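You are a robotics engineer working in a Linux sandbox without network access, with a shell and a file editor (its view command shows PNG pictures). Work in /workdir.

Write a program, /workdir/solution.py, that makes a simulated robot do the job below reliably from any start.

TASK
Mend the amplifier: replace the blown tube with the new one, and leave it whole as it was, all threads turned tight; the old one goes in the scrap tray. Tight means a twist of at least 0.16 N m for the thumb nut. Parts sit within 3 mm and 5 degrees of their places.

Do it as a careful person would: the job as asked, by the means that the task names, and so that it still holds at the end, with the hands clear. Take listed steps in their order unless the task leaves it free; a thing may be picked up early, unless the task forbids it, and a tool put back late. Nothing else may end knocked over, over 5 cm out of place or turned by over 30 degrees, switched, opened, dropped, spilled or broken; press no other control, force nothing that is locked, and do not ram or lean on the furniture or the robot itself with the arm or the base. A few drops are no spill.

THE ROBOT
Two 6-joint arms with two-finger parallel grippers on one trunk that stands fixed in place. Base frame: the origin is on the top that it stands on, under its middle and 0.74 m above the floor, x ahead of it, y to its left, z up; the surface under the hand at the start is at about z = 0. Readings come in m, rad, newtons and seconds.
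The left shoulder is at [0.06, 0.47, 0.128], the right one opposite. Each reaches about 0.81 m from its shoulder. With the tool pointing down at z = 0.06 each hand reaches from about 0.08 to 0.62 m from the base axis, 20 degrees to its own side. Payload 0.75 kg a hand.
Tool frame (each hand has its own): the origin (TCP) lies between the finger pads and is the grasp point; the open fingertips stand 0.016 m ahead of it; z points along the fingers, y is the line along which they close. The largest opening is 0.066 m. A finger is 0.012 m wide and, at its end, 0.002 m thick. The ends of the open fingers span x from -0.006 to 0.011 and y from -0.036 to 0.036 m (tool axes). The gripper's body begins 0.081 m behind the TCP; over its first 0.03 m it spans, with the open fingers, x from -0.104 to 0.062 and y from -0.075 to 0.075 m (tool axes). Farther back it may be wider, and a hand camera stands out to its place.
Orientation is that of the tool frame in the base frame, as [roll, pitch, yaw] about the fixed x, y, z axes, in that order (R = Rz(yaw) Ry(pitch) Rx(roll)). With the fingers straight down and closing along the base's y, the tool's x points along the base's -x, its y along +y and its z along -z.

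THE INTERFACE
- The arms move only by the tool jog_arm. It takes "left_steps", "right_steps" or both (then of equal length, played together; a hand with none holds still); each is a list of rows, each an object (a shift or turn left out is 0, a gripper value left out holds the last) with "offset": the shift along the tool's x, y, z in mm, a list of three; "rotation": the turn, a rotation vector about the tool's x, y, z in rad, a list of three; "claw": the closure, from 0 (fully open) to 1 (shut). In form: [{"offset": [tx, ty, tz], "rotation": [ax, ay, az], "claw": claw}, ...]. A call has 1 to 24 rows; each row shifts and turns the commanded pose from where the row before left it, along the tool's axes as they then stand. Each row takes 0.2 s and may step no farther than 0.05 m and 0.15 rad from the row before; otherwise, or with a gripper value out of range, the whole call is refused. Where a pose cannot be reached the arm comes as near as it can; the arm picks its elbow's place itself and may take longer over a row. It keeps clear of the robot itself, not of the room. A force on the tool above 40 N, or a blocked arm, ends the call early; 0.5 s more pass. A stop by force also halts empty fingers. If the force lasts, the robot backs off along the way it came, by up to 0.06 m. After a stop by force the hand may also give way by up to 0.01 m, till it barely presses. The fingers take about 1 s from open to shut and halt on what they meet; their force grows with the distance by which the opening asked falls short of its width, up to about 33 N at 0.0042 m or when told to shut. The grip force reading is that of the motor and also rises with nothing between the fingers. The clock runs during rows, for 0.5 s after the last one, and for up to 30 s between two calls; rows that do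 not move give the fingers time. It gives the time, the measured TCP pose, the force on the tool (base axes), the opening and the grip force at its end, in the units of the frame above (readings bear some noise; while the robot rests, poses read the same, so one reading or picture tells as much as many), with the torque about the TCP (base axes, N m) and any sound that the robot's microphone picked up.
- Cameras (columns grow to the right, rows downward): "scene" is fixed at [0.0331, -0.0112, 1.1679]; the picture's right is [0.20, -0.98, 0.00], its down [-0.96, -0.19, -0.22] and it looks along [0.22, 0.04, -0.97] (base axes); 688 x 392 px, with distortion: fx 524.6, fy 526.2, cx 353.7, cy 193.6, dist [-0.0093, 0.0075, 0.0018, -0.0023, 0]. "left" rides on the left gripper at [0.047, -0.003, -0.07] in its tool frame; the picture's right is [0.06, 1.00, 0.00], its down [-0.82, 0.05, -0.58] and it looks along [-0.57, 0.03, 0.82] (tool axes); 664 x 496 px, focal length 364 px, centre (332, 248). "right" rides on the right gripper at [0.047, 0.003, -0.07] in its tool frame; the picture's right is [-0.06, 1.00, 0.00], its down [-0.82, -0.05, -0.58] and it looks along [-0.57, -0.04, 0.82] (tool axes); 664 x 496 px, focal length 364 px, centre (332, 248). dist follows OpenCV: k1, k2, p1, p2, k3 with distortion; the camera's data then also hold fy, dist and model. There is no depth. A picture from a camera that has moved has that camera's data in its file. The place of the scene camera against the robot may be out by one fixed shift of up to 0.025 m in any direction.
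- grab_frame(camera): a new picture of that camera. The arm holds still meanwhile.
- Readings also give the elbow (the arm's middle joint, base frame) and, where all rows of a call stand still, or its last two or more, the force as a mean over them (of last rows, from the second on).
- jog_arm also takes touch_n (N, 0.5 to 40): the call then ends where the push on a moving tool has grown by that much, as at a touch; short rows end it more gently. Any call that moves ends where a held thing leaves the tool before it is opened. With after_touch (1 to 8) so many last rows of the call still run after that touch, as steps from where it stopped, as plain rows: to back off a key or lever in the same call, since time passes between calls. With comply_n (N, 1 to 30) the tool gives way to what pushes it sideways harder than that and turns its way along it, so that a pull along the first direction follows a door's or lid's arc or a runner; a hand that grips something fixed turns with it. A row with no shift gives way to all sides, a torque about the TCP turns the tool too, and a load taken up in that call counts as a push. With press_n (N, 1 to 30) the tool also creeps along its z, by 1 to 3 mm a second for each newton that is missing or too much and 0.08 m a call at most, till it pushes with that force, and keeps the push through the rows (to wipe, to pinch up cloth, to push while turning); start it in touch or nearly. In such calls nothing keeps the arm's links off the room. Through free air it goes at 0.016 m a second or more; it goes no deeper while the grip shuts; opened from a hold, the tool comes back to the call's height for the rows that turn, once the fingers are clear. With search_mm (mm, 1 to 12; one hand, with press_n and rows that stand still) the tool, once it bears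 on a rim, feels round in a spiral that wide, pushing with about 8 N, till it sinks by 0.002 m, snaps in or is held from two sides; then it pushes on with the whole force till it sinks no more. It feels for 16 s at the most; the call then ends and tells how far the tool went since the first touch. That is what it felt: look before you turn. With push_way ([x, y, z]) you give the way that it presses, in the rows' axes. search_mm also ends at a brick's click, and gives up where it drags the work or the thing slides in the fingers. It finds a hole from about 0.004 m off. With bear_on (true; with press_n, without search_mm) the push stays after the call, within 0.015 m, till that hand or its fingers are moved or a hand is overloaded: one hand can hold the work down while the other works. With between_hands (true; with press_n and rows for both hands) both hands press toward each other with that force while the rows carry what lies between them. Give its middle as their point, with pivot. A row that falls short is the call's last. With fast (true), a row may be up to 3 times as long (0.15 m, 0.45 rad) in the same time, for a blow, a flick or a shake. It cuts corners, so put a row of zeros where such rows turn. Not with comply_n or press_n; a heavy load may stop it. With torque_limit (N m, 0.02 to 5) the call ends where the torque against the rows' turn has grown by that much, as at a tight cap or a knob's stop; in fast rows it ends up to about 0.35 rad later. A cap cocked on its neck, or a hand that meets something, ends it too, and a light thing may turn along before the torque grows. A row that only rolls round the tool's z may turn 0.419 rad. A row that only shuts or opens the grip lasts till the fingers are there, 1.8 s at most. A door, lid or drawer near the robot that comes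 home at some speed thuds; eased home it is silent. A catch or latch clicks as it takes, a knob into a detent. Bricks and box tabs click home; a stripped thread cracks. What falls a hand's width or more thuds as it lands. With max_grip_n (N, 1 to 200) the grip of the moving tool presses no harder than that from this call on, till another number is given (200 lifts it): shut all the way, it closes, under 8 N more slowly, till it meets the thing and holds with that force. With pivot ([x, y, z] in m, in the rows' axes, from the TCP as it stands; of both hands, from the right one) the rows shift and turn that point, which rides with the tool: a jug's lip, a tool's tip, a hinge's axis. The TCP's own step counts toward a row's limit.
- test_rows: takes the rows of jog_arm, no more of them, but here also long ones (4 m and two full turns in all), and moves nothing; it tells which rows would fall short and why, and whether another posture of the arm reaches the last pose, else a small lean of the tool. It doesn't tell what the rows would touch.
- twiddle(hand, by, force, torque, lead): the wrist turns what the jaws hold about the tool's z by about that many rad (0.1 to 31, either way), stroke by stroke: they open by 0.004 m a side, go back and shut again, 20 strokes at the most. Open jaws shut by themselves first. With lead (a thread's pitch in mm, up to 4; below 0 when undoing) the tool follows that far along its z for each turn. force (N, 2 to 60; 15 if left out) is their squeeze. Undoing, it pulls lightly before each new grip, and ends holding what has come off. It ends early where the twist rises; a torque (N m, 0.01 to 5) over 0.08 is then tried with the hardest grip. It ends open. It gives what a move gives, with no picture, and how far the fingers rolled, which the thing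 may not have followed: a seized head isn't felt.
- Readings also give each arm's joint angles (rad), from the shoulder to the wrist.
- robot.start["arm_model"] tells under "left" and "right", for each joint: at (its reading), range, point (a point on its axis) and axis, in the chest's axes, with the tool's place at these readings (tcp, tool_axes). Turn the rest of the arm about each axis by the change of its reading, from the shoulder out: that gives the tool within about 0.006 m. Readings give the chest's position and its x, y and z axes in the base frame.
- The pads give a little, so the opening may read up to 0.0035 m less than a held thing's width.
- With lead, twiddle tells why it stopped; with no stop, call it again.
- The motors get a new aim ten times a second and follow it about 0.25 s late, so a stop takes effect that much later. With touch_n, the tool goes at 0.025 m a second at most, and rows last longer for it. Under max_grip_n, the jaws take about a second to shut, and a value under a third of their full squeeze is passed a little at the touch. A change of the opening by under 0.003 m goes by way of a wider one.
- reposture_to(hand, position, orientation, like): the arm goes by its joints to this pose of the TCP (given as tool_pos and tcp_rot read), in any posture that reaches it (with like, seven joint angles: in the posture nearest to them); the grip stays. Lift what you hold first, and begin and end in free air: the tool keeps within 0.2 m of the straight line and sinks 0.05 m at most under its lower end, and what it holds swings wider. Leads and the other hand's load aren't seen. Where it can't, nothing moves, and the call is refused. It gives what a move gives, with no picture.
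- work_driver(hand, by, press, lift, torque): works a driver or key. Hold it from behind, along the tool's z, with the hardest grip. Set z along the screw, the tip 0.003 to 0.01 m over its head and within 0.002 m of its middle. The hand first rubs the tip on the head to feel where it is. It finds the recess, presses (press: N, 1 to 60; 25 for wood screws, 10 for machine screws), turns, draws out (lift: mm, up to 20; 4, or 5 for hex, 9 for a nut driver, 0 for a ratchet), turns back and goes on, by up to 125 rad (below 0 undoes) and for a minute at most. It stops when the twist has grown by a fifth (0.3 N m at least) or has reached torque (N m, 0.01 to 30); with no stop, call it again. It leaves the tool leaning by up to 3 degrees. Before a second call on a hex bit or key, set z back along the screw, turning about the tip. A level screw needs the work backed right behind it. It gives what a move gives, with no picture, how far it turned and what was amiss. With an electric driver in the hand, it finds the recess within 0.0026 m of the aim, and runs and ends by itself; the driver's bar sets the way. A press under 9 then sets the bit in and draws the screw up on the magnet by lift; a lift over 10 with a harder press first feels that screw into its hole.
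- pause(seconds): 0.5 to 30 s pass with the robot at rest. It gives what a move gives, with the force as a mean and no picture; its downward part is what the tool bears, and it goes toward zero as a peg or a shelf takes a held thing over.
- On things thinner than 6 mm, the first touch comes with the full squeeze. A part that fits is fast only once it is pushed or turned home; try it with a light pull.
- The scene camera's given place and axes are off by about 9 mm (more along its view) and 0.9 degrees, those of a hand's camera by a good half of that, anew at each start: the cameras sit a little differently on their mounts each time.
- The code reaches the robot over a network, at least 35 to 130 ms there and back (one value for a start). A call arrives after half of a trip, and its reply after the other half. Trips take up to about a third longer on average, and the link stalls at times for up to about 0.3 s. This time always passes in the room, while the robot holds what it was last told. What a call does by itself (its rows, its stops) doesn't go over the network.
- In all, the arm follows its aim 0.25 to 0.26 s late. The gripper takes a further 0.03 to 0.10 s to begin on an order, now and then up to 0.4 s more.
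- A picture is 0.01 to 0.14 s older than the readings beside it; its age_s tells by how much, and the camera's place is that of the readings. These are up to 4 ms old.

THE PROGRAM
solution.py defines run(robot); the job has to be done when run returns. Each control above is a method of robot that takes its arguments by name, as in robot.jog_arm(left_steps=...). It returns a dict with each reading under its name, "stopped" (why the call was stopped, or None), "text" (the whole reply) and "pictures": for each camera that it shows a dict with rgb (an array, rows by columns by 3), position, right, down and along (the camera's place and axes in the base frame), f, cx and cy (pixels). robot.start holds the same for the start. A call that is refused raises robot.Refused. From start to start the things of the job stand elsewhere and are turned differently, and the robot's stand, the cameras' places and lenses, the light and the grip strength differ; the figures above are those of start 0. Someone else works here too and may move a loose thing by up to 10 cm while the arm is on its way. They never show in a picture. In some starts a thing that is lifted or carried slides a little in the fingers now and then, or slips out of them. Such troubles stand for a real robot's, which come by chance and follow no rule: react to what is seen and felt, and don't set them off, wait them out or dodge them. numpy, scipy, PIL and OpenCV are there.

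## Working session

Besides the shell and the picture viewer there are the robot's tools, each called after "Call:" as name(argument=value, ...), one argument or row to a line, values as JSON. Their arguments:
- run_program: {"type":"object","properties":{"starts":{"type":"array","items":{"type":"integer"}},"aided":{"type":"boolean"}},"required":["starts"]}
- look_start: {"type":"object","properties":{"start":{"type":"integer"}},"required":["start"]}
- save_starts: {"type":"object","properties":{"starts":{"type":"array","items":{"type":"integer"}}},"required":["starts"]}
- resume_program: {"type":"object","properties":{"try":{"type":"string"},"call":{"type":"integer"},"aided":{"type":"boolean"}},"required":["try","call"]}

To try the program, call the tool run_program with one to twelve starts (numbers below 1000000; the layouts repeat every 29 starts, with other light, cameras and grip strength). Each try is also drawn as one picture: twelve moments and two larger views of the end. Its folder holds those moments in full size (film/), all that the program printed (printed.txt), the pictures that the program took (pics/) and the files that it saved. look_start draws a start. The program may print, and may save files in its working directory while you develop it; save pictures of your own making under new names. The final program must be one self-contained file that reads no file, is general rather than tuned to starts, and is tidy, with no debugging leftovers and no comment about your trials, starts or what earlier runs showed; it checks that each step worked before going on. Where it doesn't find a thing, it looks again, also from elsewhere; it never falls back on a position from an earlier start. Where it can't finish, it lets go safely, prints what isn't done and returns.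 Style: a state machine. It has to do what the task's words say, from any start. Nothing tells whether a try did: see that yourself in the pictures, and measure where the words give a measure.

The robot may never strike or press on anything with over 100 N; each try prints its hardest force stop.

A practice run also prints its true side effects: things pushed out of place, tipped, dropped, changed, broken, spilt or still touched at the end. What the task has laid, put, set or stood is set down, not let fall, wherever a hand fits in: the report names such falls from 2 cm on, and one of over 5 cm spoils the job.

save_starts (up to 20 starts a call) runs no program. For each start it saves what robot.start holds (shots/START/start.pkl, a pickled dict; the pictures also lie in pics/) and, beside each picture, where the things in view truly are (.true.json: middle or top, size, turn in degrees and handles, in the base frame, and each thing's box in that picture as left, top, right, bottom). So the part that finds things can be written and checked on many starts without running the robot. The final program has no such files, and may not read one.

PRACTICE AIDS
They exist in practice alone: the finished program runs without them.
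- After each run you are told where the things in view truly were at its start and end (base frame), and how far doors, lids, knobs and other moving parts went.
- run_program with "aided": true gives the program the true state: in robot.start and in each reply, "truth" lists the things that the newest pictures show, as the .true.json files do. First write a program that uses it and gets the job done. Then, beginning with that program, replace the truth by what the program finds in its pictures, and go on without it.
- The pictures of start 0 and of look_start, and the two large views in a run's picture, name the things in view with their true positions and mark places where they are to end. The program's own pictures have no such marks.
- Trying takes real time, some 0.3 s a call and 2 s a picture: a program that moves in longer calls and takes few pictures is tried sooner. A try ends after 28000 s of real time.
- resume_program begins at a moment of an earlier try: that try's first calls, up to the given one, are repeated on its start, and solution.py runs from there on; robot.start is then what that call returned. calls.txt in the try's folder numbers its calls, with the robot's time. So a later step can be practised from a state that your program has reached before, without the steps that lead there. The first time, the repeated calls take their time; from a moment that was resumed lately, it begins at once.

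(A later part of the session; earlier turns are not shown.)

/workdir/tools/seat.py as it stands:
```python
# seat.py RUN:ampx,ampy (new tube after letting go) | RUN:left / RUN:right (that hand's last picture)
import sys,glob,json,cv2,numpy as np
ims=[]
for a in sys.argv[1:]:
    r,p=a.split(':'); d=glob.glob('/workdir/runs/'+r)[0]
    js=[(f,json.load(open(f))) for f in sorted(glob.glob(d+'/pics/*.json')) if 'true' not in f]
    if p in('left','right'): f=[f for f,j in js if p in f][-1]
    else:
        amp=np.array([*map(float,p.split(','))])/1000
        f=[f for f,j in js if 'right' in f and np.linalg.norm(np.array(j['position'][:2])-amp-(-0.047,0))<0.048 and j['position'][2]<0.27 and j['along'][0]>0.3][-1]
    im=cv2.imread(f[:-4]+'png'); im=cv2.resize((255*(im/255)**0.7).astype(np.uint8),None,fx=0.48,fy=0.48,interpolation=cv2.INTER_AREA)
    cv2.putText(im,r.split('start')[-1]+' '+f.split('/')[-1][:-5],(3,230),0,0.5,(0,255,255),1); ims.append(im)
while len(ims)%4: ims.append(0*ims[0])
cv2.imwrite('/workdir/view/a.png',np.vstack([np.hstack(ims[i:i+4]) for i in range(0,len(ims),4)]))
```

Call:
run_program(
  starts=[2061,2062,2063,2064,2065,2066,2067,2068,2069,2070,2071,2072],
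)

```text
start 2061: the program ran to its end; ended at 874 s after 475 calls; force stops 0; side effects: none; picture: runs/044_start2061/film.png
truly, at the start (base frame, m): tube cage middle [0.247, -0.08, 0.123], turned -90.0 degrees; rectifier tube middle [0.247, -0.136, 0.102], turned -90.0 degrees; new tube middle [0.111, 0.224, 0.043], turned 0.0 degrees; thumb nut middle [0.247, 0.046, 0.068], turned -90.0 degrees; thumb nut middle [0.247, -0.206, 0.068], turned -90.0 degrees; blown tube middle [0.247, -0.08, 0.102], turned -90.0 degrees; scrap tray inside top [0.342, 0.155, 0.004], turned -90.0 degrees; tube amplifier middle [0.281, -0.08, 0.062], turned -90.0 degrees; tuner washer middle [0.288, 0.505, 0.016], turned 90.0 degrees; tuner nut middle [0.326, 0.505, 0.012], turned 90.0 degrees; tuner washer middle [0.288, 0.545, 0.016], turned 90.0 degrees; tuner nut middle [0.326, 0.545, 0.012], turned 90.0 degrees; peg board middle [0.307, 0.565, 0.01], turned -90.0 degrees; bass neck middle [0.417, 0.566, 0.016], turned -90.0 degrees; amplifier leaflet middle [0.542, -0.081, 0.133], turned -94.0 degrees; bass tuner middle [0.315, 0.687, 0.027], turned -90.0 degrees
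truly, at the end (base frame, m): tube cage middle [0.248, -0.079, 0.123], turned -90.0 degrees; rectifier tube middle [0.247, -0.136, 0.102], turned -90.0 degrees; new tube middle [0.247, -0.08, 0.102], turned -90.0 degrees; thumb nut middle [0.247, 0.046, 0.067], turned -93.0 degrees; thumb nut middle [0.247, -0.206, 0.067], turned -99.0 degrees; blown tube middle [0.346, 0.154, 0.02], turned -74.0 degrees; scrap tray inside top [0.342, 0.155, 0.004], turned -90.0 degrees; tuner washer middle [0.288, 0.505, 0.016], turned 90.0 degrees; tuner washer middle [0.288, 0.545, 0.016], turned 90.0 degrees; tuner nut middle [0.326, 0.505, 0.012], turned 90.0 degrees; tuner nut middle [0.326, 0.545, 0.012], turned 90.0 degrees; peg board middle [0.307, 0.565, 0.01], turned -90.0 degrees; gold pole piece middle [0.249, -0.666, 0.017], turned 90.0 degrees; silver pole piece middle [0.285, -0.666, 0.017], turned 90.0 degrees; bass neck middle [0.417, 0.566, 0.016], turned -90.0 degrees; pole holder middle [0.267, -0.73, 0.007], turned -90.0 degrees
The amplifier is mended and the blown tube is in the scrap tray.

start 2062: the program ran to its end; ended at 914 s after 495 calls; force stops 0; side effects: none; picture: runs/044_start2062/film.png
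truly, at the start (base frame, m): tube cage middle [0.197, -0.13, 0.123], turned -90.0 degrees; rectifier tube middle [0.197, -0.186, 0.102], turned -90.0 degrees; new tube middle [0.069, -0.143, 0.043], turned -70.0 degrees; thumb nut middle [0.197, -0.004, 0.068], turned -90.0 degrees; thumb nut middle [0.197, -0.256, 0.068], turned -90.0 degrees; blown tube middle [0.197, -0.13, 0.102], turned -90.0 degrees; scrap tray inside top [0.292, 0.105, 0.004], turned -90.0 degrees; tuner nut middle [0.276, 0.455, 0.012], turned 90.0 degrees; tuner nut middle [0.276, 0.495, 0.012], turned 90.0 degrees; tuner washer middle [0.238, 0.455, 0.016], turned 90.0 degrees; tuner washer middle [0.238, 0.495, 0.016], turned 90.0 degrees; bass neck middle [0.367, 0.516, 0.016], turned -90.0 degrees; peg board middle [0.257, 0.515, 0.01], turned -90.0 degrees; bass neck leaflet middle [0.541, 0.51, 0.133], turned -90.0 degrees; tube amplifier middle [0.231, -0.13, 0.062], turned -90.0 degrees; bass tuner middle [0.265, 0.637, 0.027], turned -90.0 degrees
truly, at the end (base frame, m): tube cage middle [0.197, -0.131, 0.123], turned -90.0 degrees; rectifier tube middle [0.197, -0.186, 0.102], turned -90.0 degrees; new tube middle [0.197, -0.13, 0.102], turned -90.0 degrees; thumb nut middle [0.197, -0.004, 0.067], turned -92.0 degrees; thumb nut middle [0.197, -0.256, 0.067], turned 175.0 degrees; blown tube middle [0.301, 0.096, 0.02], turned -89.0 degrees; scrap tray inside top [0.292, 0.105, 0.004], turned -90.0 degrees; tuner washer middle [0.238, 0.455, 0.016], turned 90.0 degrees; tuner washer middle [0.238, 0.495, 0.016], turned 90.0 degrees; tuner nut middle [0.276, 0.455, 0.012], turned 90.0 degrees; tuner nut middle [0.276, 0.495, 0.012], turned 90.0 degrees; peg board middle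 [0.257, 0.515, 0.01], turned -90.0 degrees; bass neck middle [0.367, 0.516, 0.016], turned -90.0 degrees; bass tuner middle [0.265, 0.637, 0.027], turned -90.0 degrees; bass tuner middle [0.265, 0.691, 0.027], turned -90.0 degrees; silver pole piece middle [0.235, -0.716, 0.017], turned 90.0 degrees
The amplifier is mended and the blown tube is in the scrap tray.

start 2063: the program ran to its end; ended at 1051 s after 571 calls; force stops 0; side effects: none; picture: runs/044_start2063/film.png
truly, at the start (base frame, m): tube cage middle [0.247, -0.08, 0.123], turned -90.0 degrees; rectifier tube middle [0.247, -0.136, 0.102], turned -90.0 degrees; new tube middle [0.091, 0.033, 0.016], turned -6.0 degrees; thumb nut middle [0.247, 0.046, 0.068], turned -90.0 degrees; thumb nut middle [0.247, -0.206, 0.068], turned -90.0 degrees; blown tube middle [0.247, -0.08, 0.102], turned -90.0 degrees; scrap tray inside top [0.342, 0.155, 0.004], turned -90.0 degrees; tube amplifier middle [0.281, -0.08, 0.062], turned -90.0 degrees; scrap tray middle [0.342, 0.155, 0.016], turned -90.0 degrees; tube rest middle [0.11, 0.133, 0.01], turned -96.0 degrees; amplifier leaflet middle [0.53, -0.051, 0.133], turned -88.0 degrees
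truly, at the end (base frame, m): tube cage middle [0.247, -0.08, 0.123], turned -90.0 degrees; rectifier tube middle [0.247, -0.136, 0.102], turned -90.0 degrees; new tube middle [0.247, -0.08, 0.102], turned -90.0 degrees; thumb nut middle [0.247, 0.046, 0.067], turned 177.0 degrees; thumb nut middle [0.247, -0.206, 0.067], turned -96.0 degrees; blown tube middle [0.348, 0.152, 0.02], turned -75.0 degrees; scrap tray inside top [0.342, 0.155, 0.004], turned -90.0 degrees; tuner washer middle [0.288, 0.505, 0.016], turned 90.0 degrees; tuner washer middle [0.288, 0.545, 0.016], turned 90.0 degrees; tuner nut middle [0.326, 0.505, 0.012], turned 90.0 degrees; tuner nut middle [0.326, 0.545, 0.012], turned 90.0 degrees; peg board middle [0.307, 0.565, 0.01], turned -90.0 degrees; gold pole piece middle [0.249, -0.666, 0.017], turned 90.0 degrees; silver pole piece middle [0.285, -0.666, 0.017], turned 90.0 degrees; bass neck middle [0.417, 0.566, 0.016], turned -90.0 degrees; bass tuner middle [0.315, 0.687, 0.027], turned -90.0 degrees
The amplifier is mended and the blown tube is in the scrap tray.

start 2064: the program ran to its end; ended at 987 s after 543 calls; force stops 0; side effects: none; picture: runs/044_start2064/film.png
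truly, at the start (base frame, m): tube cage middle [0.297, -0.23, 0.123], turned -90.0 degrees; rectifier tube middle [0.297, -0.286, 0.102], turned -90.0 degrees; new tube middle [0.031, -0.108, 0.043], turned 119.0 degrees; thumb nut middle [0.297, -0.104, 0.068], turned -90.0 degrees; thumb nut middle [0.297, -0.356, 0.068], turned -90.0 degrees; blown tube middle [0.297, -0.23, 0.102], turned -90.0 degrees; scrap tray inside top [0.392, 0.005, 0.004], turned -90.0 degrees; tuner washer middle [0.338, 0.395, 0.016], turned 90.0 degrees; bass tuner middle [0.365, 0.537, 0.027], turned -90.0 degrees; peg board middle [0.357, 0.415, 0.01], turned -90.0 degrees; tuner nut middle [0.376, 0.395, 0.012], turned 90.0 degrees; tuner washer middle [0.338, 0.355, 0.016], turned 90.0 degrees; bass tuner middle [0.365, 0.591, 0.027], turned -90.0 degrees; tuner nut middle [0.376, 0.355, 0.012], turned 90.0 degrees; bass neck middle [0.467, 0.416, 0.016], turned -90.0 degrees; tube amplifier middle [0.331, -0.23, 0.062], turned -90.0 degrees
truly, at the end (base frame, m): tube cage middle [0.298, -0.23, 0.123], turned -90.0 degrees; rectifier tube middle [0.297, -0.286, 0.102], turned -90.0 degrees; new tube middle [0.297, -0.23, 0.102], turned -90.0 degrees; thumb nut middle [0.297, -0.104, 0.067], turned -140.0 degrees; thumb nut middle [0.297, -0.356, 0.067], turned -95.0 degrees; blown tube middle [0.399, 0.0, 0.019], turned -89.0 degrees; scrap tray inside top [0.392, 0.005, 0.004], turned -90.0 degrees; tuner washer middle [0.338, 0.395, 0.016], turned 90.0 degrees; bass tuner middle [0.365, 0.537, 0.027], turned -90.0 degrees; tuner washer middle [0.338, 0.355, 0.016], turned 90.0 degrees; peg board middle [0.357, 0.415, 0.01], turned -90.0 degrees; tuner nut middle [0.376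, 0.395, 0.012], turned 90.0 degrees; bass tuner middle [0.365, 0.591, 0.027], turned -90.0 degrees; tuner nut middle [0.376, 0.355, 0.012], turned 90.0 degrees; bass tuner middle [0.365, 0.645, 0.027], turned -90.0 degrees; tube amplifier middle [0.33, -0.23, 0.062], turned -90.0 degrees
The amplifier is mended and the blown tube is in the scrap tray.

start 2065: the program ran to its end; ended at 880 s after 453 calls; force stops 0; side effects: none; picture: runs/044_start2065/film.png
truly, at the start (base frame, m): tube cage middle [0.247, -0.08, 0.123], turned -90.0 degrees; new tube middle [0.115, 0.267, 0.043], turned -148.0 degrees; thumb nut middle [0.247, 0.046, 0.068], turned -90.0 degrees; thumb nut middle [0.247, -0.206, 0.068], turned -90.0 degrees; scrap tray inside top [0.342, 0.155, 0.004], turned -90.0 degrees; tube amplifier middle [0.281, -0.08, 0.062], turned -90.0 degrees; tube rest middle [0.197, 0.145, 0.01], turned -90.0 degrees; scrap tray middle [0.342, 0.155, 0.016], turned -90.0 degrees; amplifier leaflet middle [0.537, -0.194, 0.133], turned -91.0 degrees
truly, at the end (base frame, m): tube cage middle [0.248, -0.08, 0.123], turned -90.0 degrees; thumb nut middle [0.247, 0.046, 0.067], turned -105.0 degrees; thumb nut middle [0.247, -0.206, 0.067], turned -96.0 degrees; blown tube middle [0.33, 0.169, 0.019], turned -78.0 degrees; scrap tray inside top [0.342, 0.155, 0.004], turned -90.0 degrees; tuner washer middle [0.288, 0.505, 0.016], turned 90.0 degrees; tuner washer middle [0.288, 0.545, 0.016], turned 90.0 degrees; tuner nut middle [0.326, 0.505, 0.012], turned 90.0 degrees; tuner nut middle [0.326, 0.545, 0.012], turned 90.0 degrees; peg board middle [0.307, 0.565, 0.01], turned -90.0 degrees; gold pole piece middle [0.249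, -0.666, 0.017], turned 90.0 degrees; silver pole piece middle [0.285, -0.666, 0.017], turned 90.0 degrees; bass neck middle [0.417, 0.566, 0.016], turned -90.0 degrees; bass tuner middle [0.315, 0.687, 0.027], turned -90.0 degrees; pole holder middle [0.267, -0.73, 0.007], turned -90.0 degrees; cream bobbin middle [0.372, -0.74, 0.007], turned -90.0 degrees
The amplifier is mended and the blown tube is in the scrap tray.

start 2066: the program ran to its end; ended at 865 s after 480 calls; force stops 0; side effects: none; picture: runs/044_start2066/film.png
truly, at the start (base frame, m): tube cage middle [0.247, -0.13, 0.123], turned -90.0 degrees; rectifier tube middle [0.247, -0.186, 0.102], turned -90.0 degrees; new tube middle [0.299, 0.203, 0.043], turned -5.0 degrees; thumb nut middle [0.247, -0.004, 0.068], turned -90.0 degrees; thumb nut middle [0.247, -0.256, 0.068], turned -90.0 degrees; blown tube middle [0.247, -0.13, 0.102], turned -90.0 degrees; scrap tray inside top [0.342, 0.105, 0.004], turned -90.0 degrees; tube amplifier middle [0.281, -0.13, 0.062], turned -90.0 degrees; tuner washer middle [0.288, 0.455, 0.016], turned 90.0 degrees; tuner washer middle [0.288, 0.495, 0.016], turned 90.0 degrees; tuner nut middle [0.326, 0.455, 0.012], turned 90.0 degrees; tuner nut middle [0.326, 0.495, 0.012], turned 90.0 degrees; peg board middle [0.307, 0.515, 0.01], turned -90.0 degrees; bass neck middle [0.417, 0.516, 0.016], turned -90.0 degrees; bass tuner middle [0.315, 0.637, 0.027], turned -90.0 degrees; bass neck leaflet middle [0.591, 0.51, 0.133], turned -90.0 degrees
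truly, at the end (base frame, m): tube cage middle [0.248, -0.13, 0.123], turned -90.0 degrees; rectifier tube middle [0.247, -0.186, 0.102], turned -90.0 degrees; new tube middle [0.247, -0.13, 0.102], turned -91.0 degrees; thumb nut middle [0.247, -0.004, 0.067], turned -111.0 degrees; thumb nut middle [0.247, -0.256, 0.067], turned -127.0 degrees; blown tube middle [0.339, 0.103, 0.02], turned -86.0 degrees; scrap tray inside top [0.342, 0.105, 0.004], turned -90.0 degrees; tuner washer middle [0.288, 0.455, 0.016], turned 90.0 degrees; tuner washer middle [0.288, 0.495, 0.016], turned 90.0 degrees; tuner nut middle [0.326, 0.455, 0.012], turned 90.0 degrees; tuner nut middle [0.326, 0.495, 0.012], turned 90.0 degrees; peg board middle [0.307, 0.515, 0.01], turned -90.0 degrees; bass tuner middle [0.315, 0.637, 0.027], turned -90.0 degrees; bass neck middle [0.417, 0.516, 0.016], turned -90.0 degrees; bass tuner middle [0.315, 0.691, 0.027], turned -90.0 degrees; gold pole piece middle [0.249, -0.716, 0.017], turned 90.0 degrees
The amplifier is mended and the blown tube is in the scrap tray.

start 2067: the program ran to its end; ended at 1107 s after 624 calls; force stops 0; side effects: none; picture: runs/044_start2067/film.png
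truly, at the start (base frame, m): tube cage middle [0.247, -0.08, 0.123], turned -90.0 degrees; rectifier tube middle [0.247, -0.136, 0.102], turned -90.0 degrees; new tube middle [0.178, 0.004, 0.039], turned -54.0 degrees; thumb nut middle [0.247, 0.046, 0.068], turned -90.0 degrees; thumb nut middle [0.247, -0.206, 0.068], turned -90.0 degrees; blown tube middle [0.247, -0.08, 0.102], turned -90.0 degrees; scrap tray inside top [0.342, 0.155, 0.004], turned -90.0 degrees; tube amplifier middle [0.281, -0.08, 0.062], turned -90.0 degrees; tuner washer middle [0.288, 0.505, 0.016], turned 90.0 degrees; tuner nut middle [0.326, 0.505, 0.012], turned 90.0 degrees; tuner washer middle [0.288, 0.545, 0.016], turned 90.0 degrees; tuner nut middle [0.326, 0.545, 0.012], turned 90.0 degrees; peg board middle [0.307, 0.565, 0.01], turned -90.0 degrees; bass neck middle [0.417, 0.566, 0.016], turned -90.0 degrees; amplifier leaflet middle [0.531, -0.137, 0.133], turned -83.0 degrees; tube rest middle [0.122, 0.031, 0.01], turned -99.0 degrees
truly, at the end (base frame, m): tube cage middle [0.248, -0.08, 0.123], turned -90.0 degrees; rectifier tube middle [0.247, -0.136, 0.102], turned -90.0 degrees; new tube middle [0.247, -0.08, 0.102], turned -89.0 degrees; thumb nut middle [0.247, 0.046, 0.067], turned 176.0 degrees; thumb nut middle [0.247, -0.206, 0.067], turned -110.0 degrees; blown tube middle [0.335, 0.149, 0.02], turned -75.0 degrees; scrap tray inside top [0.342, 0.155, 0.004], turned -90.0 degrees; tuner washer middle [0.288, 0.505, 0.016], turned 90.0 degrees; tuner washer middle [0.288, 0.545, 0.016], turned 90.0 degrees; tuner nut middle [0.326, 0.505, 0.012], turned 90.0 degrees; tuner nut middle [0.326, 0.545, 0.012], turned 90.0 degrees; peg board middle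 [0.307, 0.565, 0.01], turned -90.0 degrees; gold pole piece middle [0.249, -0.666, 0.017], turned 90.0 degrees; silver pole piece middle [0.285, -0.666, 0.017], turned 90.0 degrees; bass neck middle [0.417, 0.566, 0.016], turned -90.0 degrees; bass tuner middle [0.315, 0.687, 0.027], turned -90.0 degrees
Trouble in the step start_nut: the left thumb nut left the fingers.
The amplifier is mended and the blown tube is in the scrap tray.

start 2068: the program ran to its end; ended at 923 s after 508 calls; force stops 0; side effects: none; picture: runs/044_start2068/film.png
truly, at the start (base frame, m): tube cage middle [0.147, -0.08, 0.123], turned -90.0 degrees; new tube middle [0.137, 0.238, 0.043], turned -156.0 degrees; thumb nut middle [0.147, 0.046, 0.068], turned -90.0 degrees; thumb nut middle [0.147, -0.206, 0.068], turned -90.0 degrees; scrap tray inside top [0.242, 0.155, 0.004], turned -90.0 degrees; amplifier leaflet middle [0.443, -0.205, 0.133], turned -101.0 degrees; tube amplifier middle [0.181, -0.08, 0.062], turned -90.0 degrees; scrap tray middle [0.242, 0.155, 0.016], turned -90.0 degrees; tube rest middle [0.097, 0.145, 0.01], turned -90.0 degrees
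truly, at the end (base frame, m): tube cage middle [0.148, -0.079, 0.123], turned -90.0 degrees; thumb nut middle [0.147, 0.046, 0.067], turned -110.0 degrees; thumb nut middle [0.147, -0.206, 0.067], turned -84.0 degrees; blown tube middle [0.23, 0.154, 0.02], turned -75.0 degrees; scrap tray inside top [0.242, 0.155, 0.004], turned -90.0 degrees; tuner washer middle [0.188, 0.505, 0.016], turned 90.0 degrees; tuner nut middle [0.226, 0.505, 0.012], turned 90.0 degrees; tuner washer middle [0.188, 0.545, 0.016], turned 90.0 degrees; tuner nut middle [0.226, 0.545, 0.012], turned 90.0 degrees; peg board middle [0.207, 0.565, 0.01], turned -90.0 degrees; bass neck middle [0.317, 0.566, 0.016], turned -90.0 degrees; silver pole piece middle [0.185, -0.666, 0.017], turned 90.0 degrees; gold pole piece middle [0.149, -0.666, 0.017], turned 90.0 degrees; bass neck leaflet middle [0.49, 0.56, 0.133], turned -90.0 degrees; bass tuner middle [0.215, 0.687, 0.027], turned -90.0 degrees; pole holder middle [0.167, -0.73, 0.007], turned -90.0 degrees
The amplifier is mended and the blown tube is in the scrap tray.

start 2069: the program ran to its end; ended at 968 s after 555 calls; force stops 0; side effects: none; picture: runs/044_start2069/film.png
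truly, at the start (base frame, m): tube cage middle [0.147, -0.08, 0.123], turned -90.0 degrees; rectifier tube middle [0.147, -0.136, 0.102], turned -90.0 degrees; new tube middle [0.021, 0.188, 0.043], turned 137.0 degrees; thumb nut middle [0.147, 0.046, 0.068], turned -90.0 degrees; thumb nut middle [0.147, -0.206, 0.068], turned -90.0 degrees; blown tube middle [0.147, -0.08, 0.102], turned -90.0 degrees; scrap tray inside top [0.242, 0.155, 0.004], turned -90.0 degrees; amplifier leaflet middle [0.465, -0.177, 0.133], turned -87.0 degrees; bass neck leaflet middle [0.491, 0.56, 0.133], turned -90.0 degrees; tube amplifier middle [0.181, -0.08, 0.062], turned -90.0 degrees; bass neck middle [0.317, 0.566, 0.016], turned -90.0 degrees; peg board middle [0.207, 0.565, 0.01], turned -90.0 degrees; bass tuner middle [0.215, 0.687, 0.027], turned -90.0 degrees; bass tuner middle [0.215, 0.741, 0.027], turned -90.0 degrees
truly, at the end (base frame, m): tube cage middle [0.148, -0.08, 0.123], turned -90.0 degrees; rectifier tube middle [0.147, -0.136, 0.102], turned -90.0 degrees; new tube middle [0.147, -0.08, 0.102], turned -90.0 degrees; thumb nut middle [0.147, 0.046, 0.067], turned 174.0 degrees; thumb nut middle [0.147, -0.206, 0.067], turned -108.0 degrees; blown tube middle [0.237, 0.153, 0.02], turned -73.0 degrees; peg board middle [0.207, 0.565, 0.01], turned -90.0 degrees; bass neck middle [0.317, 0.566, 0.016], turned -90.0 degrees; silver pole piece middle [0.185, -0.666, 0.017], turned 90.0 degrees; bass neck leaflet middle [0.491, 0.56, 0.133], turned -90.0 degrees; pole holder middle [0.167, -0.73, 0.007], turned -90.0 degrees; cream bobbin middle [0.272, -0.74, 0.007], turned -90.0 degrees; black bobbin middle [0.332, -0.74, 0.007], turned -90.0 degrees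; scrap tray middle [0.242, 0.155, 0.016], turned -90.0 degrees; amplifier leaflet middle [0.465, -0.177, 0.133], turned -87.0 degrees; tube rest middle [0.097, 0.145, 0.01], turned -90.0 degrees
The amplifier is mended and the blown tube is in the scrap tray.

start 2070: the program ran to its end; ended at 926 s after 512 calls; force stops 0; side effects: none; picture: runs/044_start2070/film.png
truly, at the start (base frame, m): tube cage middle [0.297, -0.23, 0.123], turned -90.0 degrees; rectifier tube middle [0.297, -0.286, 0.102], turned -90.0 degrees; new tube middle [0.082, -0.095, 0.043], turned 48.0 degrees; thumb nut middle [0.297, -0.104, 0.068], turned -90.0 degrees; thumb nut middle [0.297, -0.356, 0.068], turned -90.0 degrees; blown tube middle [0.297, -0.23, 0.102], turned -90.0 degrees; scrap tray inside top [0.392, 0.005, 0.004], turned -90.0 degrees; tuner washer middle [0.338, 0.395, 0.016], turned 90.0 degrees; bass tuner middle [0.365, 0.537, 0.027], turned -90.0 degrees; tube amplifier middle [0.331, -0.23, 0.062], turned -90.0 degrees; peg board middle [0.357, 0.415, 0.01], turned -90.0 degrees; tuner nut middle [0.376, 0.395, 0.012], turned 90.0 degrees; tuner washer middle [0.338, 0.355, 0.016], turned 90.0 degrees; bass tuner middle [0.365, 0.591, 0.027], turned -90.0 degrees; tuner nut middle [0.376, 0.355, 0.012], turned 90.0 degrees; bass neck middle [0.467, 0.416, 0.016], turned -90.0 degrees
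truly, at the end (base frame, m): tube cage middle [0.298, -0.229, 0.123], turned -90.0 degrees; rectifier tube middle [0.297, -0.286, 0.102], turned -90.0 degrees; new tube middle [0.297, -0.23, 0.102], turned -90.0 degrees; thumb nut middle [0.297, -0.104, 0.067], turned -97.0 degrees; thumb nut middle [0.297, -0.356, 0.067], turned -97.0 degrees; blown tube middle [0.395, 0.001, 0.02], turned -93.0 degrees; scrap tray inside top [0.392, 0.005, 0.004], turned -90.0 degrees; peg board middle [0.357, 0.415, 0.01], turned -90.0 degrees; tuner nut middle [0.376, 0.395, 0.012], turned 90.0 degrees; tube amplifier middle [0.331, -0.23, 0.062], turned -90.0 degrees; bass neck middle [0.467, 0.416, 0.016], turned -90.0 degrees; amplifier leaflet middle [0.585, -0.328, 0.133], turned -87.0 degrees; silver pole piece middle [0.335, -0.816, 0.017], turned 90.0 degrees
Trouble in the step set_aside: the right thumb nut left the fingers.
The amplifier is mended and the blown tube is in the scrap tray.

start 2071: the program ran to its end; ended at 949 s after 561 calls; force stops 0; side effects: none; picture: runs/044_start2071/film.png
truly, at the start (base frame, m): tube cage middle [0.197, -0.13, 0.123], turned -90.0 degrees; new tube middle [0.01, 0.151, 0.043], turned 141.0 degrees; thumb nut middle [0.197, -0.004, 0.068], turned -90.0 degrees; thumb nut middle [0.197, -0.256, 0.068], turned -90.0 degrees; scrap tray inside top [0.292, 0.105, 0.004], turned -90.0 degrees; tube amplifier middle [0.231, -0.13, 0.062], turned -90.0 degrees; amplifier leaflet middle [0.477, -0.255, 0.133], turned -86.0 degrees; tuner nut middle [0.276, 0.455, 0.012], turned 90.0 degrees; tuner nut middle [0.276, 0.495, 0.012], turned 90.0 degrees; tuner washer middle [0.238, 0.455, 0.016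], turned 90.0 degrees; tuner washer middle [0.238, 0.495, 0.016], turned 90.0 degrees; bass neck middle [0.367, 0.516, 0.016], turned -90.0 degrees; peg board middle [0.257, 0.515, 0.01], turned -90.0 degrees; bass neck leaflet middle [0.541, 0.51, 0.133], turned -90.0 degrees; bass tuner middle [0.265, 0.637, 0.027], turned -90.0 degrees; bass tuner middle [0.265, 0.691, 0.027], turned -90.0 degrees
truly, at the end (base frame, m): tube cage middle [0.198, -0.13, 0.123], turned -90.0 degrees; rectifier tube middle [0.197, -0.186, 0.102], turned -90.0 degrees; new tube middle [0.197, -0.13, 0.102], turned -90.0 degrees; thumb nut middle [0.197, -0.004, 0.067], turned 176.0 degrees; thumb nut middle [0.197, -0.256, 0.067], turned 176.0 degrees; blown tube middle [0.299, 0.097, 0.02], turned -88.0 degrees; scrap tray inside top [0.292, 0.105, 0.004], turned -90.0 degrees; tuner washer middle [0.238, 0.455, 0.016], turned 90.0 degrees; tuner washer middle [0.238, 0.495, 0.016], turned 90.0 degrees; tuner nut middle [0.276, 0.455, 0.012], turned 90.0 degrees; tuner nut middle [0.276, 0.495, 0.012], turned 90.0 degrees; peg board middle [0.257, 0.515, 0.01], turned -90.0 degrees; bass neck middle [0.367, 0.516, 0.016], turned -90.0 degrees; bass tuner middle [0.265, 0.637, 0.027], turned -90.0 degrees; bass tuner middle [0.265, 0.691, 0.027], turned -90.0 degrees; silver pole piece middle [0.235, -0.716, 0.017], turned 90.0 degrees
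The amplifier is mended and the blown tube is in the scrap tray.

start 2072: the program ran to its end; ended at 915 s after 486 calls; force stops 0; side effects: none; picture: runs/044_start2072/film.png
truly, at the start (base frame, m): tube cage middle [0.147, -0.18, 0.123], turned -90.0 degrees; new tube middle [0.119, 0.187, 0.043], turned -25.0 degrees; thumb nut middle [0.147, -0.054, 0.068], turned -90.0 degrees; thumb nut middle [0.147, -0.306, 0.068], turned -90.0 degrees; scrap tray inside top [0.242, 0.055, 0.004], turned -90.0 degrees; bass neck leaflet middle [0.491, 0.46, 0.133], turned -90.0 degrees; bass neck middle [0.317, 0.466, 0.016], turned -90.0 degrees; tuner nut middle [0.226, 0.445, 0.012], turned 90.0 degrees; tuner nut middle [0.226, 0.405, 0.012], turned 90.0 degrees; tuner washer middle [0.188, 0.445, 0.016], turned 90.0 degrees; peg board middle [0.207, 0.465, 0.01], turned -90.0 degrees; tuner washer middle [0.188, 0.405, 0.016], turned 90.0 degrees; tube amplifier middle [0.181, -0.18, 0.062], turned -90.0 degrees; bass tuner middle [0.215, 0.587, 0.027], turned -90.0 degrees; amplifier leaflet middle [0.48, -0.159, 0.133], turned -90.0 degrees; bass tuner middle [0.215, 0.641, 0.027], turned -90.0 degrees
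truly, at the end (base frame, m): tube cage middle [0.147, -0.179, 0.123], turned -90.0 degrees; thumb nut middle [0.147, -0.054, 0.067], turned 175.0 degrees; thumb nut middle [0.147, -0.306, 0.067], turned -111.0 degrees; blown tube middle [0.246, 0.056, 0.02], turned -106.0 degrees; scrap tray inside top [0.242, 0.055, 0.004], turned -90.0 degrees; tuner washer middle [0.188, 0.445, 0.016], turned 90.0 degrees; tuner nut middle [0.226, 0.445, 0.012], turned 90.0 degrees; tuner washer middle [0.188, 0.405, 0.016], turned 90.0 degrees; peg board middle [0.207, 0.465, 0.01], turned -90.0 degrees; tuner nut middle [0.226, 0.405, 0.012], turned 90.0 degrees; bass neck middle [0.317, 0.466, 0.016], turned -90.0 degrees; bass tuner middle [0.215, 0.587, 0.027], turned -90.0 degrees; bass neck leaflet middle [0.491, 0.46, 0.133], turned -90.0 degrees; bass tuner middle [0.215, 0.695, 0.027], turned -90.0 degrees; tube amplifier middle [0.181, -0.18, 0.062], turned -90.0 degrees; bass tuner middle [0.215, 0.749, 0.027], turned -90.0 degrees
The amplifier is mended and the blown tube is in the scrap tray.
```

```bash
cd /workdir; python3 tools/seat.py 044_start2065:247,-80 044_start2068:147,-80 044_start2072:147,-180 2>&1 | tail -3; cmp solution.py old/final_v14.py && echo final; grep -nE "open\(['\"]|pickle|imwrite|truth|import " solution.py | grep -v "arm.open\|\.open(" | head -12
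```

```text
final
7:import collections
8:import copy
9:import functools
10:import itertools
11:import math
13:import cv2
14:import numpy as np
15:from numpy.linalg import inv, norm
16:from scipy.spatial import ConvexHull
17:from scipy.spatial.transform import Rotation
```

View /workdir/view/a.png

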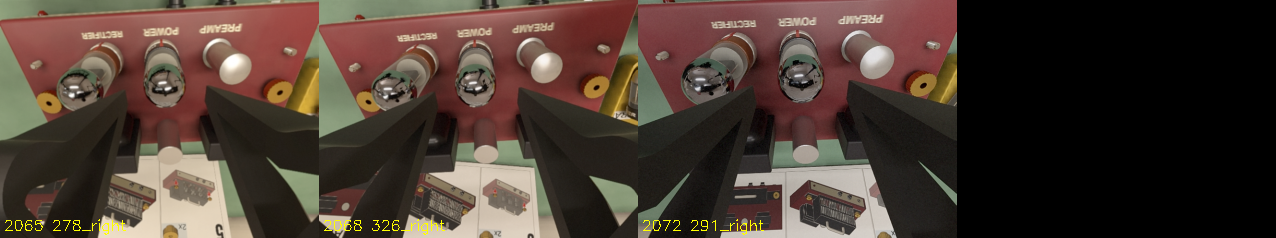

